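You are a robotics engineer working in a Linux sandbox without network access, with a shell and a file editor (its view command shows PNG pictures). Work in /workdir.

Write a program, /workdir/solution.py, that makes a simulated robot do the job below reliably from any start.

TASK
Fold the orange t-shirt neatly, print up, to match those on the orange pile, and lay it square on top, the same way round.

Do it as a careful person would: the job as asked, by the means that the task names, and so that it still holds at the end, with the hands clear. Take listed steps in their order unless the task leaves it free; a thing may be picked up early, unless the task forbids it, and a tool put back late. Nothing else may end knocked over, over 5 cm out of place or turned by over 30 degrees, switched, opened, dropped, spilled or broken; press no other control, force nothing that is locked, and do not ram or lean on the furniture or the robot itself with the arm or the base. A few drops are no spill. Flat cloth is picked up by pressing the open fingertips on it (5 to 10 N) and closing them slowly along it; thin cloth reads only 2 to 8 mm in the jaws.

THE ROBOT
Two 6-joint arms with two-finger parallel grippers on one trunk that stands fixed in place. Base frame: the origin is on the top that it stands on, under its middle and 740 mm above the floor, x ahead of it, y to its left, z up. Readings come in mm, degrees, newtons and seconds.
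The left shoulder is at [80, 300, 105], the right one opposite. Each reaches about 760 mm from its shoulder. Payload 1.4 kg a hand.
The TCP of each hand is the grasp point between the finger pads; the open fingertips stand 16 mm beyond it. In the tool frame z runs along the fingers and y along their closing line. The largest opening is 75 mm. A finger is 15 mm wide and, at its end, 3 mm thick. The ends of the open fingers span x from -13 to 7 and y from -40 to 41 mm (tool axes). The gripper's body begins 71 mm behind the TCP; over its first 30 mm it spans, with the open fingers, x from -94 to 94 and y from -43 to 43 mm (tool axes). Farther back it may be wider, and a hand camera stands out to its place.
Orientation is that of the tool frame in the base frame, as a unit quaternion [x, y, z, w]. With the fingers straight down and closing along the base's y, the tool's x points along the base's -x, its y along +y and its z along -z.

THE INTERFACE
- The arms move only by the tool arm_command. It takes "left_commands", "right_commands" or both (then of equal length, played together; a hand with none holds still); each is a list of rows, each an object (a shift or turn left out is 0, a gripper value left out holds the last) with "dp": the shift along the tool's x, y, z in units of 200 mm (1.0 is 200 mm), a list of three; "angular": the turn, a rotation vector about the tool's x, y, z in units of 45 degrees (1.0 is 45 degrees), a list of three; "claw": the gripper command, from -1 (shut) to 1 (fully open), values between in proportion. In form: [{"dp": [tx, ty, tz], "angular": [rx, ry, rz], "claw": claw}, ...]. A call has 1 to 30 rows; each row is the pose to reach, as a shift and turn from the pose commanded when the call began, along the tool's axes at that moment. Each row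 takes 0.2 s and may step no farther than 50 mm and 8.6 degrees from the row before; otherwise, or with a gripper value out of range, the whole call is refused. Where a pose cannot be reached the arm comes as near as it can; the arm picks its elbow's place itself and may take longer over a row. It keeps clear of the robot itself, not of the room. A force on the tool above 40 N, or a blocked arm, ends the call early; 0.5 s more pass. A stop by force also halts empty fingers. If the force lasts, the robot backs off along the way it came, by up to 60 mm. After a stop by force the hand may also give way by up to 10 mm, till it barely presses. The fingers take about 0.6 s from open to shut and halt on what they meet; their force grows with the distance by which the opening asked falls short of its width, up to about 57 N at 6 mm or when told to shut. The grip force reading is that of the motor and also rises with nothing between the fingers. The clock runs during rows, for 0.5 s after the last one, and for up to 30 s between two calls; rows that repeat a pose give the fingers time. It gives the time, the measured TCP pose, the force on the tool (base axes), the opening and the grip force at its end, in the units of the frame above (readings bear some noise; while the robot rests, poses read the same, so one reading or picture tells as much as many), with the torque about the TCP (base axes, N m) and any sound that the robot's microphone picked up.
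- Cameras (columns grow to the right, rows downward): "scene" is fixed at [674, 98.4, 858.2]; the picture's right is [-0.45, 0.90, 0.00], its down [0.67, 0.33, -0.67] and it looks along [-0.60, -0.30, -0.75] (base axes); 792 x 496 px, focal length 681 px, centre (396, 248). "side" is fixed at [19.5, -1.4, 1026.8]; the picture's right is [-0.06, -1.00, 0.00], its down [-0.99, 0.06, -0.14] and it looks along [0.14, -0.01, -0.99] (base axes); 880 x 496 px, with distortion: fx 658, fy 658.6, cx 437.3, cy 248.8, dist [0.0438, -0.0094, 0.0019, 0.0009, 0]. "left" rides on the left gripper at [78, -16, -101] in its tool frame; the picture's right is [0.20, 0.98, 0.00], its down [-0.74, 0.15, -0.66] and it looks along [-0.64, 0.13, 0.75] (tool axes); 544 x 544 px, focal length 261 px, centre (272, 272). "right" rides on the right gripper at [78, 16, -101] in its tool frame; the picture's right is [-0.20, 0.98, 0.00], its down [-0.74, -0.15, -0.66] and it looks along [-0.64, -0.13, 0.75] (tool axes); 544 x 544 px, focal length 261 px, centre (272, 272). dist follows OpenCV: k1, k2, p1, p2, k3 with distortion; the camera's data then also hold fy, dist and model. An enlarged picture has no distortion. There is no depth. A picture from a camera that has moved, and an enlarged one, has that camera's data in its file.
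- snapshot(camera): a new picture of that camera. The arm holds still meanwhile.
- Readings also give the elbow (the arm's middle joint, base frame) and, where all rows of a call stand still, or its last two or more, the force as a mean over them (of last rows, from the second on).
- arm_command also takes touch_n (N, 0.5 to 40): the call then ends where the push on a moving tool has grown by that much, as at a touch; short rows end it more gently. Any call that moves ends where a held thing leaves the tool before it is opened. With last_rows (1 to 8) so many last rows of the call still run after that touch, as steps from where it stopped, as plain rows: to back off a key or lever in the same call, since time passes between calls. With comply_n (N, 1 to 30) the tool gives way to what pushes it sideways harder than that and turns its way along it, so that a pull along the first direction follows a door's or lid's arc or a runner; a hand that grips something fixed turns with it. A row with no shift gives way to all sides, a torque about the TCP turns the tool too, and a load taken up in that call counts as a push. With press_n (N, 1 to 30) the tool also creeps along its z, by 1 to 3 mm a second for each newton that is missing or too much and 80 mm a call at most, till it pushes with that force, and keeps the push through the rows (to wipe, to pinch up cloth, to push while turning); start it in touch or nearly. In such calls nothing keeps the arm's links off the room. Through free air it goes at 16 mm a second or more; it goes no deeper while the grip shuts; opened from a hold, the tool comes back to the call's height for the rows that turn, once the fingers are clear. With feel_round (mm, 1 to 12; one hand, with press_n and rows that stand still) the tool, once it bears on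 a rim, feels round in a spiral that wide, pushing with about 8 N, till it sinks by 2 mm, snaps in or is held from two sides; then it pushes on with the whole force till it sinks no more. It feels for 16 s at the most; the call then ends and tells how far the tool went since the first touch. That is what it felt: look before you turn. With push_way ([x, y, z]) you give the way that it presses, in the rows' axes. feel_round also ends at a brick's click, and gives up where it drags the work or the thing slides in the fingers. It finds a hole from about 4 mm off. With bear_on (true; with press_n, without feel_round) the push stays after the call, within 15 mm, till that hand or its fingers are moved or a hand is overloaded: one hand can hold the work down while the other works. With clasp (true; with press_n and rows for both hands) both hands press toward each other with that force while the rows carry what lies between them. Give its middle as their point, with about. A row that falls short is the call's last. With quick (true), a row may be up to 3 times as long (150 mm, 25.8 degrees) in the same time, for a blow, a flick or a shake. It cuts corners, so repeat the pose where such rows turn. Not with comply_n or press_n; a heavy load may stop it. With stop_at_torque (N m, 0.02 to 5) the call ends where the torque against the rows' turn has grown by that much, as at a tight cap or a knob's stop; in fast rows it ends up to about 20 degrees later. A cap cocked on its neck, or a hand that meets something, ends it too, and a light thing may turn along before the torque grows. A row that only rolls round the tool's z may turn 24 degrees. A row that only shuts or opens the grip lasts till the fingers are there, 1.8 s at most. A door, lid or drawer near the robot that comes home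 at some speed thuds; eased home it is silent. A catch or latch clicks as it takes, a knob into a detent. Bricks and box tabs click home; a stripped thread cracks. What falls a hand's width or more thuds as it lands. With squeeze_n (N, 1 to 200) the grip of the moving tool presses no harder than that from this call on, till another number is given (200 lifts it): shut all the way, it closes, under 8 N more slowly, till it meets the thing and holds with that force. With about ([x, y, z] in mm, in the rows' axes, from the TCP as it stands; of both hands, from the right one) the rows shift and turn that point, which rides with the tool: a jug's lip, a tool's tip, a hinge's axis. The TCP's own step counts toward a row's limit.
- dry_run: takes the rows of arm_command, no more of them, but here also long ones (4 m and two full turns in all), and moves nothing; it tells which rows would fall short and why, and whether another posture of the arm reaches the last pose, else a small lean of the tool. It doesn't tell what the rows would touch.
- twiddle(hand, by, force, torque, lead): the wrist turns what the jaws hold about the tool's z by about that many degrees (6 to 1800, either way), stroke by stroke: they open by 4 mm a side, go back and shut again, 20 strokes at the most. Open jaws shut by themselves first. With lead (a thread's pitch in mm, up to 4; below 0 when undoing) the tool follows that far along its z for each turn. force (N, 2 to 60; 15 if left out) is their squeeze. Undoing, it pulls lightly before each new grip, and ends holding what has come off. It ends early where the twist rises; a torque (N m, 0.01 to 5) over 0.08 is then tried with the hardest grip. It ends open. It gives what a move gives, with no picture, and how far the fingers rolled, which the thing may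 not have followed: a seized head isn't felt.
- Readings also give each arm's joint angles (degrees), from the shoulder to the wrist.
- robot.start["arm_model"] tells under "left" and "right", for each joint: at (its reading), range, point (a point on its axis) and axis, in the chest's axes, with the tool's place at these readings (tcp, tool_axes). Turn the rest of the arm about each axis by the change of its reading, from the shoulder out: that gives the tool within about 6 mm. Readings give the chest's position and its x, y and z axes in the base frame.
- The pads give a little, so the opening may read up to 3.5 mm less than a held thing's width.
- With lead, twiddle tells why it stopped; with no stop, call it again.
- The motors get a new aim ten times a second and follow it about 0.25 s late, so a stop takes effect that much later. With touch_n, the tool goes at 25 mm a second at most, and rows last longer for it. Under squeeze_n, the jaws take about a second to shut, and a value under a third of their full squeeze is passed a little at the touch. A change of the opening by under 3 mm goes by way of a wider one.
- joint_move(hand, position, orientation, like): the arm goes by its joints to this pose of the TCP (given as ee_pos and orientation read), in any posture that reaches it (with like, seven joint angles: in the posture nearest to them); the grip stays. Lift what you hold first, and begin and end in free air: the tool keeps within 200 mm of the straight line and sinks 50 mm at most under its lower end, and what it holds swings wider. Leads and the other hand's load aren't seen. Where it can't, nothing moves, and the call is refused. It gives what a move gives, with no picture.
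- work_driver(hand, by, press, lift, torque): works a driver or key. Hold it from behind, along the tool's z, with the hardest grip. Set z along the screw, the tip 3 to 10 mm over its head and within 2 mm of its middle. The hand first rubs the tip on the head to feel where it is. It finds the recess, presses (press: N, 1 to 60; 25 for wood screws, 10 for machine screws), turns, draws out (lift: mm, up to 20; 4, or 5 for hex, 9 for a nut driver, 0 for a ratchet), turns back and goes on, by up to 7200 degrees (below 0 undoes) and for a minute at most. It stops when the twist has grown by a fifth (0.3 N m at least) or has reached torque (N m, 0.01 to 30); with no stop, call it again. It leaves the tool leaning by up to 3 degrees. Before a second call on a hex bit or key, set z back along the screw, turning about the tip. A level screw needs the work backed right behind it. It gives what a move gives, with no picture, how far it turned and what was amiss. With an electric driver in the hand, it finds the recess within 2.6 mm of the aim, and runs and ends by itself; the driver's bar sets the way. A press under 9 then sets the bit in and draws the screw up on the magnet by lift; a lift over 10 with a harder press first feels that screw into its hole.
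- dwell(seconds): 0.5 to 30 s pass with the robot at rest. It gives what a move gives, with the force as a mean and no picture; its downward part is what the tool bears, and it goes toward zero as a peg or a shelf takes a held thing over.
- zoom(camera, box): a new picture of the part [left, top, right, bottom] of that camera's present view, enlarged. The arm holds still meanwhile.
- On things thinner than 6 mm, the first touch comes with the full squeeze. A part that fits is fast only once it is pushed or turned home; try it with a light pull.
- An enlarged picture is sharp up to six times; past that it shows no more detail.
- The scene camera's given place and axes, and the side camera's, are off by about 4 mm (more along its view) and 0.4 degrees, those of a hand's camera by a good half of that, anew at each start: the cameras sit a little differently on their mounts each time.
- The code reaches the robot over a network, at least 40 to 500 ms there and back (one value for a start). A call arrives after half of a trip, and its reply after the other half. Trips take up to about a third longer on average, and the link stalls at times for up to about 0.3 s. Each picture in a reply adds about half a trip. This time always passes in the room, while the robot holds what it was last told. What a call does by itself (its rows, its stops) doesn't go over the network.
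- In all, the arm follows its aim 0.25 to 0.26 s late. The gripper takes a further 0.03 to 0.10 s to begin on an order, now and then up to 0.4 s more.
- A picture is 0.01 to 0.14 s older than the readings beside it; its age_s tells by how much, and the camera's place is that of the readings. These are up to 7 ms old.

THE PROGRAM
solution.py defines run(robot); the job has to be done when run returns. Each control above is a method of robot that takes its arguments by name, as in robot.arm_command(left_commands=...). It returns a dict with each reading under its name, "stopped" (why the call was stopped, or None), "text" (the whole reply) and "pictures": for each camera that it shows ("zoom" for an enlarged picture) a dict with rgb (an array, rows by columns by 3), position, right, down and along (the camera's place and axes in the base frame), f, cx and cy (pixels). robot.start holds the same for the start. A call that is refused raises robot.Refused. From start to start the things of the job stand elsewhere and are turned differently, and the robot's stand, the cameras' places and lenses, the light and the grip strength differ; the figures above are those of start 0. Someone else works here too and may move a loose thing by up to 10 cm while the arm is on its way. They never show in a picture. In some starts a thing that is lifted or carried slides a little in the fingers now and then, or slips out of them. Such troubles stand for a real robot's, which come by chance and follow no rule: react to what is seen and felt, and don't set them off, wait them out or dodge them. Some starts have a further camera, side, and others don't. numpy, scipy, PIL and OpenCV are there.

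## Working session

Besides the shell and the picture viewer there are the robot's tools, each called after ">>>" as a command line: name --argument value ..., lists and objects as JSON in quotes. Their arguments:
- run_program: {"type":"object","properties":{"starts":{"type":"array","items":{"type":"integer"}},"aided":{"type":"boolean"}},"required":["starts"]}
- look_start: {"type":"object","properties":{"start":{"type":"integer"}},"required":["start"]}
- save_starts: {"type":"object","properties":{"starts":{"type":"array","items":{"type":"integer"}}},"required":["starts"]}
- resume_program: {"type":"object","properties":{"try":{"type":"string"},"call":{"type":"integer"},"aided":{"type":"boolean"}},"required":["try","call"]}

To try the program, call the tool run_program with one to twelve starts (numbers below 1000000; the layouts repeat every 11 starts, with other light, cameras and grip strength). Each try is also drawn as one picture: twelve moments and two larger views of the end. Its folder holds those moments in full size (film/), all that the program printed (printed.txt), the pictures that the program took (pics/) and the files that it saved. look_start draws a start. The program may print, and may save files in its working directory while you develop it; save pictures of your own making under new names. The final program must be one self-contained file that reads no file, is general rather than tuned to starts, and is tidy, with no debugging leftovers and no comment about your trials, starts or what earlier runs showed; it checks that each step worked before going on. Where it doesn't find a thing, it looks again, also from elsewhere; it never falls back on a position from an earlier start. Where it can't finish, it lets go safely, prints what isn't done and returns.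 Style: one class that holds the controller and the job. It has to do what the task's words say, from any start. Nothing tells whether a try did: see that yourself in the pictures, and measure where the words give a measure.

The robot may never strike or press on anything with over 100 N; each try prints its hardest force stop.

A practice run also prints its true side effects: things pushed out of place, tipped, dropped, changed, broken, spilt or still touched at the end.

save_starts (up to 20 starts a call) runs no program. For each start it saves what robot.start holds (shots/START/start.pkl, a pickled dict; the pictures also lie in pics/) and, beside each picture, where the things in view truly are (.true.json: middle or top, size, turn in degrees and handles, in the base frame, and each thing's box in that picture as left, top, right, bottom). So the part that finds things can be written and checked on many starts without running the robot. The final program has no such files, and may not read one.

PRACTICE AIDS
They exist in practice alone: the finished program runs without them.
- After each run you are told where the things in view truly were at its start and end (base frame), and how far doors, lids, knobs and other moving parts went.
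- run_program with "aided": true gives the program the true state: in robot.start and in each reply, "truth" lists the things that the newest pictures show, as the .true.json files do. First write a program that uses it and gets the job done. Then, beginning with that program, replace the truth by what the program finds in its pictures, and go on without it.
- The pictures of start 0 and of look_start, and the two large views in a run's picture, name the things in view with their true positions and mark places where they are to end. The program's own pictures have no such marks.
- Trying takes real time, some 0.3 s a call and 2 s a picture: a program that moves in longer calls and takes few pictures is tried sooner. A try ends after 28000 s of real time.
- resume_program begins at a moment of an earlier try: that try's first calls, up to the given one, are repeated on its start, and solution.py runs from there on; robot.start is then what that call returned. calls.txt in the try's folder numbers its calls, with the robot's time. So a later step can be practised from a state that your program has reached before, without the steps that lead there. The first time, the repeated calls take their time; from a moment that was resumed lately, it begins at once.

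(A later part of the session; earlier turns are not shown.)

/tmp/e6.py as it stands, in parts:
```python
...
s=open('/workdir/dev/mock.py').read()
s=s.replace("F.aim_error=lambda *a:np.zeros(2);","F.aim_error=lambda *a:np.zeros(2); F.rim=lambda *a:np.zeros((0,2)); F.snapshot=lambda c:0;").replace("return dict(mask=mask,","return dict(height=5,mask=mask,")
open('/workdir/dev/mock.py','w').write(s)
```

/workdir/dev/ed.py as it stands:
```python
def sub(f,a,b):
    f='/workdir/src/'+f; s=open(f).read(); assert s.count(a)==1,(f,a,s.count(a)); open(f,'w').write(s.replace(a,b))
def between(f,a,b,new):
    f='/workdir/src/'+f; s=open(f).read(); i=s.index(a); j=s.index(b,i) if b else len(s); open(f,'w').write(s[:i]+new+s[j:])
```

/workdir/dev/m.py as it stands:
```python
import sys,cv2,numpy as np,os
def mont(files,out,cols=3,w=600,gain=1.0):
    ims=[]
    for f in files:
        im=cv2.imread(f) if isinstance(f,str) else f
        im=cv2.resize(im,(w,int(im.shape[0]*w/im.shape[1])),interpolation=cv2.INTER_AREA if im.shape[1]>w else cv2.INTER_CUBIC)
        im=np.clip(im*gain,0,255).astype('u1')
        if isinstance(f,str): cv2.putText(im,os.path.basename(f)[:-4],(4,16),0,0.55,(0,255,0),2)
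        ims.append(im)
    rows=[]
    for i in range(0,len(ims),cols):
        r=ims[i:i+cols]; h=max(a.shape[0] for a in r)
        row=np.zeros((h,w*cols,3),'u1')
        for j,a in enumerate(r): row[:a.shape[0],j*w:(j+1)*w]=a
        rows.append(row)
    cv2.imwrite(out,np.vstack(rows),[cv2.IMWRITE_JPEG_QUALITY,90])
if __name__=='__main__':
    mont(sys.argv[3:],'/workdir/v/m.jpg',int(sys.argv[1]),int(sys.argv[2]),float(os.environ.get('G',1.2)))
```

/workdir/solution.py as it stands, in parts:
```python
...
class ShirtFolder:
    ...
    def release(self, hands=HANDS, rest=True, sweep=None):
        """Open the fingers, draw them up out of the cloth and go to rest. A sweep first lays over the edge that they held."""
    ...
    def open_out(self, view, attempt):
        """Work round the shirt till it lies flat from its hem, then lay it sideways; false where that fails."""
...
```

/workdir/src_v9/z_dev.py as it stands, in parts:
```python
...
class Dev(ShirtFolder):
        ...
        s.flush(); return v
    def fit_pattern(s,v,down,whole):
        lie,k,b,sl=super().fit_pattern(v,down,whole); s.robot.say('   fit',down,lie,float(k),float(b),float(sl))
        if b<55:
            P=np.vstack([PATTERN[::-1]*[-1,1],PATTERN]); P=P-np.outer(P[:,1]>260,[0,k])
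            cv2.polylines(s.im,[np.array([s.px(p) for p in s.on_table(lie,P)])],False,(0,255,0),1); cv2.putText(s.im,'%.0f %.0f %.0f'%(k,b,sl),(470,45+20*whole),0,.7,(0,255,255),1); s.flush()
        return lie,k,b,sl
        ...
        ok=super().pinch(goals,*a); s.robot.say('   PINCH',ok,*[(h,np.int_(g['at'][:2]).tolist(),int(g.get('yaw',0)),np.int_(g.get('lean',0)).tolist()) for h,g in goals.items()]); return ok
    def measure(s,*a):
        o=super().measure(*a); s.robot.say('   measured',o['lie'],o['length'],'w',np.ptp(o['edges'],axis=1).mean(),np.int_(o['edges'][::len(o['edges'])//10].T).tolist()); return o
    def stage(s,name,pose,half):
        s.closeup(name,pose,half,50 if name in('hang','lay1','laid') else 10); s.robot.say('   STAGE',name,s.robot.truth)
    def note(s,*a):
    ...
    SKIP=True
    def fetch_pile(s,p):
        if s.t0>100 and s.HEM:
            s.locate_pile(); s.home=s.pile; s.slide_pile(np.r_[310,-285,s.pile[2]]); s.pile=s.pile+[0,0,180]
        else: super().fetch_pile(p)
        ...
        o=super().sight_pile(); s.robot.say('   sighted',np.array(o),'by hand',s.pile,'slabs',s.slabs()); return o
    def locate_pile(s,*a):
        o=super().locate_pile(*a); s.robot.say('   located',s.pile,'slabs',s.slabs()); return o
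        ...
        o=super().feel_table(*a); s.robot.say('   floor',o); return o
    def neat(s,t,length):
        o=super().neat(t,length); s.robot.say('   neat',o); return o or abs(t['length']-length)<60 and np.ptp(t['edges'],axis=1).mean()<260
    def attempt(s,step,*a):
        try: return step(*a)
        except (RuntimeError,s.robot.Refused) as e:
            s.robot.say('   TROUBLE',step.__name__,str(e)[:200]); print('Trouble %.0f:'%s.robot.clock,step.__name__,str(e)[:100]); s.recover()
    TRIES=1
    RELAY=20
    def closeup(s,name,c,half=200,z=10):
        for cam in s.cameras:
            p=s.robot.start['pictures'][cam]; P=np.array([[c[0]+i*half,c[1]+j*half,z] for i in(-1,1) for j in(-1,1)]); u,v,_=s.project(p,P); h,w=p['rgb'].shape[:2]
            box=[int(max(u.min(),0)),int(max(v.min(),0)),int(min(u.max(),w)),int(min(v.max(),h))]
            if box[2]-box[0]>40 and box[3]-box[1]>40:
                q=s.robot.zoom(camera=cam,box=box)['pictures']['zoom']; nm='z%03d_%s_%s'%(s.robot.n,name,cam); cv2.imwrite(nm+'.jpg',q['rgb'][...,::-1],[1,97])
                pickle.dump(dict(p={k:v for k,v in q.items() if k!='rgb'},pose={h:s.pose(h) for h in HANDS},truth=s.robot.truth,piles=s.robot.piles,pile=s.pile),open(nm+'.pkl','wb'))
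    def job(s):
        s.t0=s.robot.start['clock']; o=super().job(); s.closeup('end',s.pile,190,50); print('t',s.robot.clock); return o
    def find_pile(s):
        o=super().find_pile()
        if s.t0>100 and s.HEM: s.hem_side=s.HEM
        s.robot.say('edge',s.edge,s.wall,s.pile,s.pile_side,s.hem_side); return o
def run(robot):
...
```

```bash
cd /workdir && sed -n 48,56p runs/013_start18/calls.txt | cut -c1-150; cat > /tmp/e2.py <<'EOF'
exec(open('/workdir/dev/ed.py').read())
sub('z_dev.py','''    def fit_pattern(s,v,down,whole):
        lie,k,b,sl=super().fit_pattern(v,down,whole);''','''    def fit_pattern(s,v,down):
        lie,k,b,sl=super().fit_pattern(v,down);''')
sub('z_dev.py','(470,45+20*whole)','(470,45)')
between('z_dev.py','    def measure(s,*a):','    def stage(','')
between('z_dev.py','    def fetch_pile(s,p):','    def locate_pile(','')
between('z_dev.py','    def neat(s','    def attempt(','')
sub('z_dev.py',"50 if name in('hang','lay1','laid') else 10","50 if name in('hang','zed','laid') else 10")
sub('z_dev.py',"        if s.t0>100 and s.HEM: s.hem_side=s.HEM\n","")
sub('z_dev.py','''s.t0=s.robot.start['clock']; o=super().job()''','''s.t0=s.robot.start['clock']
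        if s.t0>100 and s.state['left_grip_width']<10: s.release()
        o=super().job()''')
sub('z_dev.py','''    def find_pile(s):''','''    def open_out(s,attempt):
        if s.t0>100:
            if attempt: raise TimeoutError
            return 180
        return super().open_out(attempt)
    def find_pile(s):''')
sub('z_dev.py','RELAY=20','RELAY=2')
sub('z_dev.py',"    def stage(s,name,pose,half):","    def stage(s,name,pose,half):")
EOF
python3 /tmp/e2.py; cat src/{a_head,b_motion,c_vision,d_job,z_dev}.py > solution.py; python3 -c "import solution"; (ONLY="0 1 2 3 4 5" DOWN="180 0" python3 dev/mockx.py > /tmp/m1.txt 2>&1 &  ONLY="6 8 9 10" DOWN="180" python3 dev/mockx.py > /tmp/m2.txt 2>&1; wait); cat /tmp/m1.txt /tmp/m2.txt | cut -c1-220
```

```text
48 104.1 s arm_command
49 105.7 s arm_command
50 111.1 s arm_command
51 111.3 s snapshot
52 111.7 s snapshot
53 113.9 s arm_command
54 114.2 s dry_run
55 115.7 s arm_command
56 116.0 s dry_run
== 0 (450, inf, (205, 520, 180)) 180
   pinch [('left', [203, 158, 70], -89, [0, -14]), ('right', [204, -116, 70], 90, [0, 9])]
  hang_up 11 gap 23@3 low 63 bad [0, 0] ([385, 137, 330], 35) ([385, -137, 329], 36) ('motor', [260, 69, 355], 'motor', [258, -23, 352])
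  half [320.  85. 360.] 240.00000000000006 38.99999999999997
   pinch [('left', [389, -20, 70], 0, [10, 0]), ('right', [202, -19, 70], 0, [40, 0])]
   ka 24 gap 62 lean [66, 56] [('left', [428, -78, 35], 57, [5, -23]), ('right', [426, -275, 34], 90, [18, 19])]
  aside [ 325. -162.  450.] [ 156. -282.] [430. -38.]
   push 0 70 skew 0 lean 5 yaw 180 from [205. 520. 180.]
   push -82 224 skew 7 lean 5 yaw 90 from [275.3 520.  180. ]
   push -82 183 skew 7 lean 5 yaw 90 from [302.6 297.2 180. ]
   pinch [('left', [219, -84, 70], -90, [0, -20]), ('right', [219, -274, 70], -90, [0, 20])]
   ka 24 gap 57 lean [71, 81] [('left', [242, 12, 74], 0, [26, -24]), ('right', [436, 0, 74], 0, [3, 39])]
   pinch [('left', [242, 12, 74], 0, [26, -24]), ('right', [436, 0, 74], 0, [3, 39])]
   ka 15 gap 69 lean [60, 81] [('left', [216, 28, 75], -2, [24, -21]), ('right', [411, 9, 74], -2, [-5, 41])]
  stack True [325. 115. 180.]
   push 104 232 skew 14 lean 0 yaw -90 from [325. 115. 180.]
   push 89 179 skew 0 lean 5 yaw -89 from [268.8 340.2 180. ]
   push 173 63 skew -7 lean 5 yaw 0 from [268.8 520.  180. ]
  back True [205.9 527.7 180. ] 321
== 0 (450, inf, (205, 520, 180)) 0
   pinch [('left', [428, 150, 70], 44, [0, 0]), ('right', [428, -150, 70], -44, [0, 0])]
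   pinch [('left', [411, 156, 70], -90, [0, -9]), ('right', [410, -115, 70], 89, [0, 4])]
  half [301. -85. 180.] 238.00000000000006 37.99999999999997
   pinch [('left', [219, 19, 70], 0, [40, 0]), ('right', [402, 19, 70], 4, [14, 1])]
   ka 24 gap 62 lean [61, 64] [('left', [429, -77, 34], -90, [5, -31]), ('right', [424, -273, 34], -85, [24, 13])]
ERR dir/dev/mockx.py", line 36, in fold_sides
    o=fs(hold,target,path,height); T['lie']=np.r_[F.on_packet(target,(122,0)),target[2]+180]; T['shape']=clip(*sorted((105*hold['side'],-170*hold['side'])),244)*[-1,1]*[-1,1]
  File "<string>", line 955, in fold_sides
  File "<string>", line 934, in follow
  File "<string>", line 211, in move
  File "<string>", line 186, in plan
  File "<string>", line 162, in postures
RuntimeError: the right hand cannot reach [ 222. -272.  342.  -82.   53.    6.    0.]

== 1 (550, 550, (106, -549, 30)) 180
   pinch [('left', [228, 156, 70], -89, [0, -9]), ('right', [229, -116, 70], 90, [0, 9])]
  hang_up 11 gap 23@3 low 63 bad [0, 0] ([385, 136, 330], 36) ([385, -136, 330], 35) ('motor', [290, 66, 344], 'motor', [285, -25, 344])
  half [320.  85. 360.] 240.00000000000006 38.99999999999997
   pinch [('left', [389, -20, 70], 0, [10, 0]), ('right', [202, -19, 70], 0, [40, 0])]
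   ka 24 gap 62 lean [66, 56] [('left', [435, 239, 34], 90, [20, -13]), ('right', [438, 41, 33], 90, [8, 34])]
  aside [335. 158. 450.] [164.  38.] [440. 282.]
   push 29 156 skew 0 lean 5 yaw -149 from [ 106. -549.   30.]
   push 36 162 skew 6 lean 5 yaw -150 from [ 241.3 -470.9   30. ]
   push 106 200 skew -13 lean 0 yaw -59 from [ 371.3 -372.9   30. ]
   pinch [('left', [230, 235, 70], 85, [-1, -19]), ('right', [229, 45, 70], 90, [0, 20])]
   ka 21 gap 71 lean [73, 68] [('left', [326, -40, 73], 25, [16, -41]), ('right', [161, -147, 75], 30, [18, 22])]
   pinch [('left', [326, -40, 73], 25, [16, -41]), ('right', [161, -147, 75], 30, [18, 22])]
   ka 15 gap 72 lean [71, 63] [('left', [339, -22, 73], 23, [20, -38]), ('right', [171, -123, 74], 28, [24, 24])]
  stack True [ 316. -180.   30.]
   push -87 205 skew -27 lean 5 yaw 119 from [ 316. -180.   30.]
   push -129 159 skew 20 lean -20 yaw 29 from [ 323.2 -385.3   30. ]
   push -157 123 skew -7 lean 5 yaw 30 from [ 223.1 -508.9   30. ]
  back True [ 109.5 -557.2   30. ] 316
== 1 (550, 550, (106, -549, 30)) 0
   pinch [('left', [481, 146, 70], -125, [8, 12]), ('right', [476, -146, 70], -24, [27, -12])]
   pinch [('left', [410, 156, 70], -89, [0, -9]), ('right', [411, -115, 70], 90, [0, 4])]
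  half [301. -85. 180.] 238.00000000000006 37.99999999999997
   pinch [('left', [219, 19, 70], 0, [40, 0]), ('right', [402, 19, 70], 4, [14, 1])]
   ka 24 gap 62 lean [61, 64] [('left', [437, 240, 34], -90, [12, -21]), ('right', [437, 45, 35], -60, [9, 19])]
  aside [335. 158. 450.] [164.  38.] [440. 282.]
   push 29 156 skew 0 lean 5 yaw -149 from [ 106. -549.   30.]
   push 36 162 skew 6 lean 5 yaw -150 from [ 241.3 -470.9   30. ]
   push 106 200 skew -13 lean 0 yaw -59 from [ 371.3 -372.9   30. ]
   pinch [('left', [230, 235, 70], 85, [-1, -19]), ('right', [229, 45, 70], 90, [0, 20])]
   ka 21 gap 71 lean [73, 68] [('left', [326, -40, 73], 25, [16, -41]), ('right', [161, -147, 75], 30, [18, 22])]
   pinch [('left', [326, -40, 73], 25, [16, -41]), ('right', [161, -147, 75], 30, [18, 22])]
   ka 15 gap 72 lean [71, 63] [('left', [339, -22, 73], 23, [20, -38]), ('right', [171, -123, 74], 28, [24, 24])]
  stack True [ 316. -180.   30.]
   push -87 205 skew -27 lean 5 yaw 119 from [ 316. -180.   30.]
   push -129 159 skew 20 lean -20 yaw 29 from [ 323.2 -385.3   30. ]
   push -157 123 skew -7 lean 5 yaw 30 from [ 223.1 -508.9   30. ]
  back True [ 109.5 -557.2   30. ] 354
== 2 (600, 600, (123, -561, 3)) 180
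   pinch [('left', [258, 156, 70], -89, [0, -9]), ('right', [259, -116, 70], 90, [0, 9])]
  half [320.  85. 360.] 240.00000000000006 38.99999999999997
   pinch [('left', [389, -20, 70], 0, [10, 0]), ('right', [202, -19, 70], 0, [40, 0])]
   ka 24 gap 62 lean [66, 56] [('left', [435, 239, 34], 90, [20, -13]), ('right', [438, 41, 33], 90, [8, 34])]
  aside [335. 158. 450.] [164.  38.] [440. 282.]
   push 9 175 skew 6 lean 5 yaw -177 from [ 123. -561.    3.]
   push 86 223 skew -7 lean 0 yaw -87 from [ 295.7 -530.5    3. ]
   push 86 182 skew -7 lean 5 yaw -87 from [ 311.3 -307.5    3. ]
   pinch [('left', [230, 235, 70], 85, [-1, -19]), ('right', [229, 45, 70], 90, [0, 20])]
   ka 23 gap 59 lean [76, 66] [('left', [394, -6, 74], -1, [6, -36]), ('right', [200, -28, 74], 3, [28, 22])]
   pinch [('left', [394, -6, 74], -1, [6, -36]), ('right', [200, -28, 74], 3, [28, 22])]
   ka 15 gap 69 lean [80, 60] [('left', [410, 1, 74], -3, [0, -33]), ('right', [216, -12, 74], 1, [25, 24])]
  stack True [ 324.1 -125.     3. ]
   push -100 240 skew -13 lean 5 yaw 93 from [ 324.1 -125.     3. ]
   push -94 192 skew -7 lean 5 yaw 92 from [ 278.1 -361.4    3. ]
   push -177 141 skew 0 lean 0 yaw 3 from [ 264.7 -553.6    3. ]
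  back True [ 123. -561.    3.] 329
== 2 (600, 600, (123, -561, 3)) 0
   pinch [('left', [530, 145, 70], -125, [11, 16]), ('right', [526, -146, 70], -24, [27, -12])]
   pinch [('left', [410, 156, 70], -89, [0, -9]), ('right', [411, -115, 70], 90, [0, 4])]
  half [301. -85. 180.] 238.00000000000006 37.99999999999997
   pinch [('left', [219, 19, 70], 0, [40, 0]), ('right', [402, 19, 70], 4, [14, 1])]
   ka 24 gap 62 lean [61, 64] [('left', [437, 240, 34], -90, [12, -21]), ('right', [438, 45, 35], -60, [4, 19])]
  aside [335. 158. 450.] [164.  38.] [440. 282.]
   push 9 175 skew 6 lean 5 yaw -177 from [ 123. -561.    3.]
   push 86 223 skew -7 lean 0 yaw -87 from [ 295.7 -530.5    3. ]
   push 86 182 skew -7 lean 5 yaw -87 from [ 311.3 -307.5    3. ]
   pinch [('left', [230, 235, 70], 85, [-1, -19]), ('right', [229, 45, 70], 90, [0, 20])]
   ka 23 gap 59 lean [76, 66] [('left', [394, -6, 74], -1, [6, -36]), ('right', [200, -28, 74], 3, [28, 22])]
   pinch [('left', [394, -6, 74], -1, [6, -36]), ('right', [200, -28, 74], 3, [28, 22])]
   ka 15 gap 69 lean [80, 60] [('left', [410, 1, 74], -3, [0, -33]), ('right', [216, -12, 74], 1, [25, 24])]
  stack True [ 324.1 -125.     3. ]
   push -100 240 skew -13 lean 5 yaw 93 from [ 324.1 -125.     3. ]
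   push -94 192 skew -7 lean 5 yaw 92 from [ 278.1 -361.4    3. ]
   push -177 141 skew 0 lean 0 yaw 3 from [ 264.7 -553.6    3. ]
  back True [ 123. -561.    3.] 368
== 3 (600, 600, (192, -582, -13)) 180
   pinch [('left', [258, 156, 70], -89, [0, -9]), ('right', [259, -116, 70], 90, [0, 9])]
  half [320.  85. 360.] 240.00000000000006 38.99999999999997
   pinch [('left', [389, -20, 70], 0, [10, 0]), ('right', [202, -19, 70], 0, [40, 0])]
   ka 24 gap 62 lean [66, 56] [('left', [435, 239, 34], 90, [20, -13]), ('right', [438, 41, 33], 90, [8, 34])]
  aside [335. 158. 450.] [164.  38.] [440. 282.]
   push -6 36 skew 6 lean 5 yaw -193 from [ 192. -582.  -13.]
   push 77 246 skew 0 lean 0 yaw -102 from [ 228.3 -585.8  -13. ]
   push 77 201 skew 0 lean 5 yaw -102 from [ 283.6 -346.1  -13. ]
   pinch [('left', [230, 235, 70], 85, [-1, -19]), ('right', [229, 45, 70], 90, [0, 20])]
   ka 25 gap 54 lean [83, 66] [('left', [429, -54, 73], -17, [-5, -45]), ('right', [238, -23, 75], -13, [28, 15])]
   pinch [('left', [429, -54, 73], -17, [-5, -45]), ('right', [238, -23, 75], -13, [28, 15])]
   ka 15 gap 60 lean [87, 58] [('left', [441, -50, 73], -19, [1, -47]), ('right', [252, -13, 74], -15, [30, 15])]
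  stack True [ 328.9 -150.   -13. ]
   push -103 246 skew 0 lean 5 yaw 77 from [ 328.9 -150.   -13. ]
   push -110 208 skew -7 lean 5 yaw 77 from [ 273.6 -389.7  -13. ]
  back True [ 202.2 -585.7  -13. ] 301
== 3 (600, 600, (192, -582, -13)) 0
   pinch [('left', [530, 145, 70], -125, [11, 16]), ('right', [526, -146, 70], -24, [27, -12])]
   pinch [('left', [410, 156, 70], -89, [0, -9]), ('right', [411, -115, 70], 90, [0, 4])]
  half [301. -85. 180.] 238.00000000000006 37.99999999999997
   pinch [('left', [219, 19, 70], 0, [40, 0]), ('right', [402, 19, 70], 4, [14, 1])]
   ka 24 gap 62 lean [61, 64] [('left', [437, 240, 34], -90, [12, -21]), ('right', [438, 45, 35], -60, [4, 19])]
  aside [335. 158. 450.] [164.  38.] [440. 282.]
   push -6 36 skew 6 lean 5 yaw -193 from [ 192. -582.  -13.]
   push 77 246 skew 0 lean 0 yaw -102 from [ 228.3 -585.8  -13. ]
   push 77 201 skew 0 lean 5 yaw -102 from [ 283.6 -346.1  -13. ]
   pinch [('left', [230, 235, 70], 85, [-1, -19]), ('right', [229, 45, 70], 90, [0, 20])]
   ka 25 gap 54 lean [83, 66] [('left', [429, -54, 73], -17, [-5, -45]), ('right', [238, -23, 75], -13, [28, 15])]
   pinch [('left', [429, -54, 73], -17, [-5, -45]), ('right', [238, -23, 75], -13, [28, 15])]
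   ka 15 gap 60 lean [87, 58] [('left', [441, -50, 73], -19, [1, -47]), ('right', [252, -13, 74], -15, [30, 15])]
  stack True [ 328.9 -150.   -13. ]
   push -103 246 skew 0 lean 5 yaw 77 from [ 328.9 -150.   -13. ]
   push -110 208 skew -7 lean 5 yaw 77 from [ 273.6 -389.7  -13. ]
  back True [ 202.2 -585.7  -13. ] 340
== 4 (497, inf, (271, 509, 182)) 180
   pinch [('left', [250, 156, 70], -89, [0, -9]), ('right', [251, -116, 70], 90, [0, 9])]
  half [320.  85. 360.] 240.00000000000006 38.99999999999997
   pinch [('left', [389, -20, 70], 0, [10, 0]), ('right', [202, -19, 70], 0, [40, 0])]
   ka 24 gap 62 lean [66, 56] [('left', [438, -78, 35], 57, [5, -23]), ('right', [436, -274, 35], 90, [18, 14])]
  aside [ 335. -162.  450.] [ 164. -282.] [440. -38.]
   push -81 218 skew 7 lean 5 yaw 92 from [271. 509. 182.]
   push -81 178 skew 7 lean 5 yaw 91 from [305.2 293.  182. ]
   pinch [('left', [229, -84, 70], -90, [0, -20]), ('right', [229, -274, 70], -90, [0, 20])]
   ka 24 gap 57 lean [71, 82] [('left', [254, 11, 74], 2, [26, -24]), ('right', [448, 5, 74], 1, [3, 41])]
   pinch [('left', [254, 11, 74], 2, [26, -24]), ('right', [448, 5, 74], 1, [3, 41])]
   ka 15 gap 70 lean [60, 83] [('left', [228, 25, 75], 0, [23, -21]), ('right', [423, 13, 73], 0, [-4, 43])]
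  stack True [333.2 116.2 182. ]
   push 99 218 skew 7 lean 0 yaw -87 from [333.2 116.2 182. ]
   push 99 178 skew 7 lean 5 yaw -88 from [299.  332.2 182. ]
  back True [271. 509. 182.] 263
== 4 (497, inf, (271, 509, 182)) 0
   pinch [('left', [474, 149, 70], 44, [3, 3]), ('right', [474, -149, 70], -45, [3, -3])]
   pinch [('left', [411, 156, 70], -90, [0, -9]), ('right', [410, -115, 70], 89, [0, 4])]
  half [301. -85. 180.] 238.00000000000006 37.99999999999997
   pinch [('left', [219, 19, 70], 0, [40, 0]), ('right', [402, 19, 70], 4, [14, 1])]
   ka 24 gap 62 lean [61, 64] [('left', [439, -77, 34], -90, [5, -31]), ('right', [435, -274, 34], -85, [19, 15])]
  aside [ 335. -162.  450.] [ 164. -282.] [440. -38.]
   push -81 218 skew 7 lean 5 yaw 92 from [271. 509. 182.]
   push -81 178 skew 7 lean 5 yaw 91 from [305.2 293.  182. ]
   pinch [('left', [229, -84, 70], -90, [0, -20]), ('right', [229, -274, 70], -90, [0, 20])]
   ka 24 gap 57 lean [71, 82] [('left', [254, 11, 74], 2, [26, -24]), ('right', [448, 5, 74], 1, [3, 41])]
   pinch [('left', [254, 11, 74], 2, [26, -24]), ('right', [448, 5, 74], 1, [3, 41])]
   ka 15 gap 70 lean [60, 83] [('left', [228, 25, 75], 0, [23, -21]), ('right', [423, 13, 73], 0, [-4, 43])]
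  stack True [333.2 116.2 182. ]
   push 99 218 skew 7 lean 0 yaw -87 from [333.2 116.2 182. ]
   push 99 178 skew 7 lean 5 yaw -88 from [299.  332.2 182. ]
  back True [271. 509. 182.] 298
== 5 (600, 600, (187, -554, 31)) 180
   pinch [('left', [258, 156, 70], -89, [0, -9]), ('right', [259, -116, 70], 90, [0, 9])]
  half [320.  85. 360.] 240.00000000000006 38.99999999999997
   pinch [('left', [389, -20, 70], 0, [10, 0]), ('right', [202, -19, 70], 0, [40, 0])]
   ka 24 gap 62 lean [66, 56] [('left', [435, 239, 34], 90, [20, -13]), ('right', [438, 41, 33], 90, [8, 34])]
  aside [335. 158. 450.] [164.  38.] [440. 282.]
   push 45 158 skew 14 lean 5 yaw -149 from [ 187. -554.   31.]
   push 37 125 skew 6 lean 5 yaw -149 from [ 299.3 -441.7   31. ]
   push 114 202 skew -7 lean 0 yaw -58 from [ 397.9 -364.6   31. ]
   pinch [('left', [230, 235, 70], 85, [-1, -19]), ('right', [229, 45, 70], 90, [0, 20])]
   ka 20 gap 67 lean [72, 69] [('left', [324, -40, 73], 26, [12, -39]), ('right', [160, -149, 75], 31, [21, 19])]
   pinch [('left', [324, -40, 73], 26, [12, -39]), ('right', [160, -149, 75], 31, [21, 19])]
   ka 15 gap 73 lean [71, 64] [('left', [338, -23, 75], 24, [9, -31]), ('right', [169, -124, 74], 29, [27, 19])]
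  stack True [ 315.7 -180.    31. ]
   push -87 128 skew -28 lean 5 yaw 120 from [ 315.7 -180.    31. ]
   push -59 47 skew 0 lean 5 yaw 121 from [ 322.4 -308.2   31. ]
   push -127 142 skew 21 lean -5 yaw 31 from [ 347.  -349.2   31. ]
   push -127 116 skew 21 lean 5 yaw 31 from [ 259.  -461.8   31. ]
  back True [ 187. -554.   31.] 322
== 5 (600, 600, (187, -554, 31)) 0
   pinch [('left', [530, 145, 70], -125, [11, 16]), ('right', [526, -146, 70], -24, [27, -12])]
   pinch [('left', [410, 156, 70], -89, [0, -9]), ('right', [411, -115, 70], 90, [0, 4])]
  half [301. -85. 180.] 238.00000000000006 37.99999999999997
   pinch [('left', [219, 19, 70], 0, [40, 0]), ('right', [402, 19, 70], 4, [14, 1])]
   ka 24 gap 62 lean [61, 64] [('left', [437, 240, 34], -90, [12, -21]), ('right', [438, 45, 35], -60, [4, 19])]
  aside [335. 158. 450.] [164.  38.] [440. 282.]
   push 45 158 skew 14 lean 5 yaw -149 from [ 187. -554.   31.]
   push 37 125 skew 6 lean 5 yaw -149 from [ 299.3 -441.7   31. ]
   push 114 202 skew -7 lean 0 yaw -58 from [ 397.9 -364.6   31. ]
   pinch [('left', [230, 235, 70], 85, [-1, -19]), ('right', [229, 45, 70], 90, [0, 20])]
   ka 20 gap 67 lean [72, 69] [('left', [324, -40, 73], 26, [12, -39]), ('right', [160, -149, 75], 31, [21, 19])]
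   pinch [('left', [324, -40, 73], 26, [12, -39]), ('right', [160, -149, 75], 31, [21, 19])]
   ka 15 gap 73 lean [71, 64] [('left', [338, -23, 75], 24, [9, -31]), ('right', [169, -124, 74], 29, [27, 19])]
  stack True [ 315.7 -180.    31. ]
   push -87 128 skew -28 lean 5 yaw 120 from [ 315.7 -180.    31. ]
   push -59 47 skew 0 lean 5 yaw 121 from [ 322.4 -308.2   31. ]
   push -127 142 skew 21 lean -5 yaw 31 from [ 347.  -349.2   31. ]
   push -127 116 skew 21 lean 5 yaw 31 from [ 259.  -461.8   31. ]
  back True [ 187. -554.   31.] 361
== 6 (600, 600, (207, -536, 16)) 180
   pinch [('left', [258, 156, 70], -89, [0, -9]), ('right', [259, -116, 70], 90, [0, 9])]
  half [320.  85. 360.] 240.00000000000006 38.99999999999997
   pinch [('left', [389, -20, 70], 0, [10, 0]), ('right', [202, -19, 70], 0, [40, 0])]
   ka 24 gap 62 lean [66, 56] [('left', [435, 239, 34], 90, [20, -13]), ('right', [438, 41, 33], 90, [8, 34])]
  aside [335. 158. 450.] [164.  38.] [440. 282.]
   push 16 130 skew 0 lean 5 yaw -164 from [ 207. -536.   16.]
   push 92 189 skew -14 lean 0 yaw -74 from [ 332.3 -500.1   16. ]
   push 92 155 skew -14 lean 5 yaw -74 from [ 325.6 -310.3   16. ]
   pinch [('left', [230, 235, 70], 85, [-1, -19]), ('right', [229, 45, 70], 90, [0, 20])]
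   ka 22 gap 71 lean [74, 66] [('left', [361, -24, 74], 11, [16, -31]), ('right', [176, -87, 74], 16, [33, 22])]
   pinch [('left', [361, -24, 74], 11, [16, -31]), ('right', [176, -87, 74], 16, [33, 22])]
   ka 15 gap 71 lean [76, 63] [('left', [378, -9, 74], 9, [8, -38]), ('right', [191, -67, 74], 14, [25, 22])]
  stack True [ 320.2 -155.    16. ]
   push -95 197 skew -21 lean 5 yaw 106 from [ 320.2 -155.    16. ]
   push -95 161 skew -21 lean 5 yaw 106 from [ 303.  -351.6   16. ]
   push -164 85 skew 0 lean -5 yaw 16 from [ 288.9 -512.5   16. ]
  back True [ 207. -536.   16.] 314
== 8 (600, 600, (176, -505, 17)) 180
   pinch [('left', [258, 156, 70], -89, [0, -9]), ('right', [259, -116, 70], 90, [0, 9])]
  half [320.  85. 360.] 240.00000000000006 38.99999999999997
   pinch [('left', [389, -20, 70], 0, [10, 0]), ('right', [202, -19, 70], 0, [40, 0])]
   ka 24 gap 62 lean [66, 56] [('left', [435, 239, 34], 90, [20, -13]), ('right', [438, 41, 33], 90, [8, 34])]
  aside [335. 158. 450.] [164.  38.] [440. 282.]
   push 16 203 skew 0 lean 5 yaw -163 from [ 176. -505.   17.]
   push 100 159 skew -7 lean 0 yaw -73 from [ 370.3 -445.6   17. ]
   push 100 130 skew -7 lean 5 yaw -72 from [ 342.6 -288.5   17. ]
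   pinch [('left', [230, 235, 70], 85, [-1, -19]), ('right', [229, 45, 70], 90, [0, 20])]
   ka 22 gap 71 lean [74, 66] [('left', [359, -28, 74], 12, [16, -31]), ('right', [174, -94, 74], 17, [33, 22])]
   pinch [('left', [359, -28, 74], 12, [16, -31]), ('right', [174, -94, 74], 17, [33, 22])]
   ka 15 gap 68 lean [74, 63] [('left', [376, -14, 74], 10, [5, -33]), ('right', [189, -74, 74], 15, [25, 22])]
  stack True [ 319.9 -160.    17. ]
   push -100 179 skew -27 lean 5 yaw 106 from [ 319.9 -160.    17. ]
   push -87 133 skew -14 lean 5 yaw 106 from [ 285.7 -336.    17. ]
   push -163 122 skew 0 lean -5 yaw 17 from [ 292.7 -469.3   17. ]
  back True [ 176. -505.   17.] 313
== 9 (600, 600, (111, -567, -20)) 180
   pinch [('left', [258, 156, 70], -89, [0, -9]), ('right', [259, -116, 70], 90, [0, 9])]
  half [320.  85. 360.] 240.00000000000006 38.99999999999997
   pinch [('left', [389, -20, 70], 0, [10, 0]), ('right', [202, -19, 70], 0, [40, 0])]
   ka 24 gap 62 lean [66, 56] [('left', [435, 239, 34], 90, [20, -13]), ('right', [438, 41, 33], 90, [8, 34])]
  aside [335. 158. 450.] [164.  38.] [440. 282.]
   push -13 69 skew 6 lean 5 yaw -200 from [ 111. -567.  -20.]
   push 70 244 skew 0 lean 5 yaw -110 from [ 179.  -582.7  -20. ]
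   push 70 200 skew 0 lean 5 yaw -110 from [ 262.6 -353.   -20. ]
   pinch [('left', [230, 235, 70], 85, [-1, -19]), ('right', [229, 45, 70], 90, [0, 20])]
   ka 26 gap 56 lean [86, 66] [('left', [440, -82, 73], -24, [-2, -43]), ('right', [255, -28, 74], -20, [33, 11])]
   pinch [('left', [440, -82, 73], -24, [-2, -43]), ('right', [255, -28, 74], -20, [33, 11])]
   ka 15 gap 64 lean [95, 55] [('left', [452, -80, 73], -26, [0, -45]), ('right', [270, -21, 74], -22, [33, 13])]
  stack True [ 331. -165.  -20.]
   push -109 244 skew 0 lean 5 yaw 70 from [ 331. -165.  -20.]
   push -109 200 skew 0 lean 5 yaw 70 from [ 247.4 -394.7  -20. ]
   push 167 69 skew 7 lean 5 yaw -20 from [ 179.  -582.7  -20. ]
  back True [ 111. -567.  -20.] 314
== 10 (600, 600, (180, -536, 30)) 180
   pinch [('left', [258, 156, 70], -89, [0, -9]), ('right', [259, -116, 70], 90, [0, 9])]
  half [320.  85. 360.] 240.00000000000006 38.99999999999997
   pinch [('left', [389, -20, 70], 0, [10, 0]), ('right', [202, -19, 70], 0, [40, 0])]
   ka 24 gap 62 lean [66, 56] [('left', [435, 239, 34], 90, [20, -13]), ('right', [438, 41, 33], 90, [8, 34])]
  aside [335. 158. 450.] [164.  38.] [440. 282.]
   push 36 149 skew 6 lean 5 yaw -150 from [ 180. -536.   30.]
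   push 36 122 skew 6 lean 5 yaw -150 from [ 299.6 -445.8   30. ]
   push 113 208 skew -7 lean 0 yaw -59 from [ 397.5 -372.1   30. ]
   pinch [('left', [230, 235, 70], 85, [-1, -19]), ('right', [229, 45, 70], 90, [0, 20])]
   ka 21 gap 71 lean [73, 68] [('left', [326, -40, 73], 25, [16, -41]), ('right', [161, -147, 75], 30, [18, 22])]
   pinch [('left', [326, -40, 73], 25, [16, -41]), ('right', [161, -147, 75], 30, [18, 22])]
   ka 15 gap 72 lean [71, 63] [('left', [339, -22, 73], 23, [20, -38]), ('right', [171, -123, 74], 28, [24, 24])]
  stack True [ 316. -180.   30.]
   push -87 119 skew -27 lean 5 yaw 120 from [ 316. -180.   30.]
   push -73 82 skew -13 lean 5 yaw 120 from [ 320.2 -299.5   30. ]
   push -136 124 skew 13 lean -10 yaw 30 from [ 342.9 -378.7   30. ]
   push -136 101 skew 14 lean 5 yaw 29 from [ 253.3 -465.2   30. ]
  back True [ 180. -536.   30.] 334
```

>>> resume_program --try "013_start18" --call 50 --aided true

```text
start 18: the program ran to its end; ended at 236 s after 85 calls; force stops 0; side effects: none; picture: runs/027_start18/film.png
truly, at the start (base frame, mm): orange t-shirt middle [207.0, -116.0, 30.0], its own corners (two of the hem, then the upper outer ends) [[134.0, -82.0, 2.0], [191.0, -142.0, 4.0], [180.0, -198.0, 1.0], [169.0, -19.0, 1.0]], the middle of its top edge [301.0, -158.0, 9.0], 18% lying open; folded orange t-shirt middle [248.0, -518.0, 10.0], turned -93.0 degrees; folded orange t-shirt middle [240.0, -520.0, 31.0], turned -91.0 degrees
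truly, at the end (base frame, mm): orange t-shirt middle [357.0, 151.0, 13.0], its own corners (two of the hem, then the upper outer ends) [[264.0, 293.0, 5.0], [360.0, 152.0, 2.0], [399.0, 124.0, 1.0], [243.0, 204.0, 1.0]], the middle of its top edge [384.0, 284.0, 2.0], 35% lying open; folded orange t-shirt middle [240.0, -520.0, 31.0], turned -91.0 degrees; folded orange t-shirt middle [248.0, -518.0, 10.0], turned -93.0 degrees
Trouble 228: stack the fingers came down on the pile
t 235.9
Not done: the shirt does not lie square on the pile.
```

```bash
cd /workdir; ls runs/027_start18; cat runs/027_start18/log.txt | cut -c1-230; python3 dev/m.py 4 480 runs/027_start18/z*.jpg runs/027_start18/v*.png
```

```text
a020.jpg
a020.pkl
a021.jpg
a021.pkl
a043.jpg
a043.pkl
a044.jpg
a044.pkl
calls.txt
film
film.png
h014.jpg
h014.pkl
h070.jpg
h070.pkl
h072.jpg
h072.pkl
log.txt
pics
printed.txt
solution.py
v017_halve.pkl
v017_halve.png
v037_measure.pkl
v037_measure.png
v066_measure.pkl
v066_measure.png
z030_hang.jpg
z038_half_side.jpg
z038_half_side.pkl
z039_half_scene.jpg
z039_half_scene.pkl
z048_hang_side.jpg
z048_hang_side.pkl
z049_hang_scene.jpg
z049_hang_scene.pkl
z053_zed_side.jpg
z053_zed_side.pkl
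z054_zed_scene.jpg
z054_zed_scene.pkl
z060_lay_side.jpg
z060_lay_side.pkl
z061_lay_scene.jpg
z061_lay_scene.pkl
z067_half_side.jpg
z067_half_side.pkl
z068_half_scene.jpg
z068_half_scene.pkl
z085_end_side.jpg
z085_end_side.pkl
#5 job/release 5 t=114/15 l[89, 154, 99] F[1, 0, -2] w45.1 r[143, -157, 100] F[0, 0, -1] w44.5 
#7 release/travel 13 t=118/20 l[307, 339, 370] F[-1, 0, -6] w45.1 r[307, -333, 373] F[0, 0, -4] w44.5 
#8 job/job 1 t=119/21 l[306, 342, 370] F[-1, -1, -6] w45.1 r[306, -336, 374] F[-1, 2, -6] w44.5 
#13 overlook/swing 17 t=125/27 r[190, -466, 276] F[1, -1, 4] w74.5 
   read [156.1, -552.0] -2.8 48308
#15 find_pile/swing 17 t=130/29 r[304, -338, 370] F[-1, 0, -7] w44.5 
edge 602.0 602.0 [228.8, -560.6, -2.8] -1 -1
   T [[97, 125, 46], [157, -158, 12], [460, -178, 8], [321, 251, 1]] [499, 46, 2] 0.8 46.0
   look halve area 150804 print 1214
   fit 180 [504.5, 2.9, 179.3] 26.3 31.9 56.5
#19 <genexpr>/travel 15 t=135/34 l[243, 191, 71] F[0, 0, 1] w45.1 r[249, -144, 72] F[0, 0, 0] w44.5 
   aim left [-4.8, 6.3]
   aim right [2.5, -14.5]
#22 pinch/pinch 15 t=141/54 l[258, 181, 52] F[0, 0, -2] w2.0 r[257, -123, 53] F[1, 0, -2] w3.1 
   PINCH None ('left', [260, 154], -90, [0, -9]) ('right', [249, -107], 89, [0, 9])
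#23 pinch_any/pinch_any 5 t=143/61 l[259, 180, 55] F[1, 0, -1] w54.6 
#24 pinch/pinch 15 t=147/76 l[259, 181, 52] F[0, 0, -2] w3.1 
   PINCH None ('left', [260, 154], -90, [0, -9])
#25 hang_up/hang_up 10 t=150/88 l[367, 136, 314] F[-2, 2, -6] w3.1 r[363, -130, 326] F[-3, -3, -5] w3.1 
#26 hang_up/hang_up 1 t=151/92 l[374, 150, 315] F[3, -4, 5] w3.1 r[373, -143, 329] F[-2, -1, -7] w3.1 
#27 hang_up/hang_up 1 t=152/95 l[380, 165, 315] F[2, -3, 2] w3.1 r[373, -162, 329] F[3, 3, 5] w3.1 
#28 hang_up/hang_up 1 t=153/98 l[378, 183, 322] F[3, -5, 6] w3.1 r[372, -180, 329] F[2, 3, 6] w3.1 
#29 hang_up/hang_up 1 t=154/101 l[379, 193, 324] F[2, -8, 6] w3.1 r[375, -188, 332] F[3, 7, 6] w3.1 
#30 hang_up/hang_up 4 t=155/106 l[371, 191, 327] F[-2, -2, -3] w3.1 r[365, -185, 331] F[-1, 1, -3] w3.1 
   span 390.6
#32 halve/lay_down 15 t=160/122 l[201, 286, 37] F[3, -4, 1] w3.1 r[211, -90, 28] F[3, 8, 1] w2.8 
#33 halve/release 5 t=162/127 l[193, 300, 86] F[1, 2, -2] w44.8 r[205, -116, 75] F[0, 0, -1] w45.4 
#35 release/travel 19 t=166/129 l[305, 343, 369] F[-1, -1, -7] w44.8 r[305, -342, 372] F[-1, 0, -6] w45.4 
   T [[371, 251, 3], [362, -80, 8], [388, -137, 2], [249, 287, 1]] [419, 116, 8] 0.5 39.0
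   look measure area 92040 print 1046
   NOTE measured [413.9, 117.8, 186.3] -6.5 237.5 1.0 -254.1 229.4
   slabs [[248, -518, -3], [240, -520, -1]] believed [228.8, -560.6, -2.8]
   STAGE half {'name': 'orange t-shirt', 'centre': [291.0, 89.0, 8.0], 'corners': [[204.0, 295.0, 4.0], [219.0, -104.0, 13.0], [388.0, -137.0, 2.0], [336.0, 285.0, 7.0]], 'top_z': 39.0, 'own_corners': [[371.0, 251.0, 3.0], [362.0,
#41 <genexpr>/travel 30 t=175/136 l[375, 61, 107] F[-5, 5, -3] w44.8 r[197, -27, 61] F[0, 0, 3] w45.4 
#42 <genexpr>/travel 3 t=176/137 l[386, 41, 65] F[0, 0, 2] w44.8 r[197, -27, 61] F[0, 0, 2] w45.4 
   aim left [-1.5, 1.3]
   aim right [-7.6, -25.2]
#45 pinch/pinch 16 t=182/163 l[388, 41, 26] F[-5, 6, -1] w4.5 r[219, 10, 30] F[0, 0, 0] w3.9 
   PINCH None ('left', [388, 8], -149, [-8, -5]) ('right', [200, 12], 11, [34, 6])
#46 set_aside/fold_sides 30 t=190/214 l[291, 209, 388] F[1, 1, 4] w4.2 r[211, 42, 377] F[-1, -1, -3] w3.1 
#47 set_aside/fold_sides 5 t=192/225 l[250, 232, 393] F[1, 1, 2] w4.2 r[249, 44, 384] F[-1, 1, 3] w3.1 
   STAGE hang {'name': 'orange t-shirt', 'centre': [273.0, 163.0, 269.0], 'corners': [[229.0, 275.0, 350.0], [262.0, 13.0, 358.0], [304.0, 25.0, 357.0], [300.0, 248.0, 172.0]], 'top_z': 396.0, 'own_corners': [[243.0, 267.0, 184.0]
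#50 fold_sides/follow 2 t=194/235 l[247, 235, 361] F[2, 1, 3] w4.2 r[251, 51, 352] F[-1, -4, -8] w2.8 
#51 fold_sides/follow 3 t=195/241 l[205, 235, 316] F[1, -1, 2] w4.2 r[211, 54, 304] F[1, 7, 5] w2.8 
#52 fold_sides/follow 2 t=196/248 l[195, 236, 272] F[0, -3, 2] w4.2 r[203, 50, 273] F[0, 5, 4] w2.8 
   STAGE zed {'name': 'orange t-shirt', 'centre': [218.0, 158.0, 151.0], 'corners': [[167.0, 281.0, 236.0], [215.0, 12.0, 254.0], [257.0, 25.0, 246.0], [266.0, 227.0, 25.0]], 'top_z': 272.0, 'own_corners': [[184.0, 272.0, 58.0], [
#55 fold_sides/follow 4 t=199/260 l[259, 242, 213] F[0, -3, 2] w4.2 r[266, 47, 220] F[-1, 2, 1] w2.8 
#56 fold_sides/follow 5 t=200/268 l[331, 246, 149] F[0, -5, 1] w4.2 r[342, 45, 150] F[-1, 2, 0] w2.8 
#57 fold_sides/follow 4 t=202/278 l[386, 248, 78] F[-5, -5, -2] w4.2 r[396, 44, 84] F[-4, 0, -2] w2.8 
#58 fold_sides/follow 3 t=204/285 l[435, 249, 39] F[-6, -5, -2] w4.2 r[447, 44, 43] F[-7, -1, 0] w2.8 
#59 fold_sides/follow 1 t=204/290 l[437, 249, 40] F[-3, -5, 0] w4.2 r[446, 44, 41] F[2, 6, 2] w2.8 
   STAGE lay {'name': 'orange t-shirt', 'centre': [359.0, 157.0, 14.0], 'corners': [[199.0, 120.0, 21.0], [462.0, 15.0, 28.0], [443.0, 272.0, 8.0], [259.0, 292.0, 5.0]], 'top_z': 52.0, 'own_corners': [[259.0, 292.0, 5.0], [364.0, 
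#62 fold_sides/release 5 t=207/304 l[443, 264, 79] F[0, 0, -2] w45.1 r[444, 21, 77] F[-2, -2, -1] w45.1 
#64 release/travel 20 t=212/307 l[311, 341, 374] F[1, -1, 3] w45.1 r[309, -342, 376] F[1, 0, 3] w45.1 
   T [[264, 293, 5], [360, 152, 2], [399, 124, 1], [243, 204, 1]] [384, 284, 2] 0.4 52.0
   look measure area 60700 print 1224
   NOTE measured [415.7, 286.1, 252.0] -3.9 248.7 1.3 -140.9 185.0
   slabs [[248, -518, -3], [240, -520, -1]] believed [228.8, -560.6, -2.8]
   STAGE half {'name': 'orange t-shirt', 'centre': [357.0, 151.0, 13.0], 'corners': [[264.0, 293.0, 5.0], [207.0, 107.0, 15.0], [472.0, 4.0, 12.0], [433.0, 293.0, 2.0]], 'top_z': 52.0, 'own_corners': [[264.0, 293.0, 5.0], [360.0, 
#69 overlook/swing 8 t=216/311 r[141, -447, 234] F[1, 0, 1] w75.0 
   read [171.4, -549.0] -3.3 52092
#71 locate_top/swing 6 t=219/314 r[174, -584, 131] F[0, 0, 1] w75.0 
   read [160.0, -538.3] -3.2 28320
   located [232.6, -547.5, -3.3] slabs [[248, -518, -3], [240, -520, -1]]
   route [326.0, -145.0, -3.3]
   push 79 226 skew -7 lean 5 from [232.6, -547.5, -3.3]
#73 feel_table/swing 5 t=221/316 r[195, -710, 138] F[-2, 8, -4] w75.0 
#74 feel_table/feel_table 5 t=223/316 r[198, -711, 73] F[-3, 10, -4] w75.0 
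#75 feel_table/feel_table 2 t=224/317 r[197, -710, 129] F[0, -2, 2] w75.0 
   floor None
#76 feel_table/swing 2 t=225/318 r[190, -724, 134] F[-2, 8, -4] w75.0 
#77 feel_table/feel_table 5 t=227/319 r[194, -735, 74] F[-2, 10, -4] w75.0 
#78 feel_table/feel_table 2 t=228/319 r[193, -734, 126] F[0, 2, -2] w75.0 
   floor None
   TROUBLE stack the fingers came down on the pile
#79 attempt/recover 3 t=230/320 r[193, -734, 127] F[0, -1, -1] w45.1 
#80 recover/attempt 3 t=231/320 r[187, -724, 232] F[1, -5, 5] w45.1 
#81 attempt/recover 3 t=232/321 l[310, 342, 373] F[1, -1, 2] w45.1 
#82 recover/attempt 1 t=233/321 l[310, 342, 373] F[0, 0, 1] w45.1 
#83 joint_move []
#84 joint_move []
```

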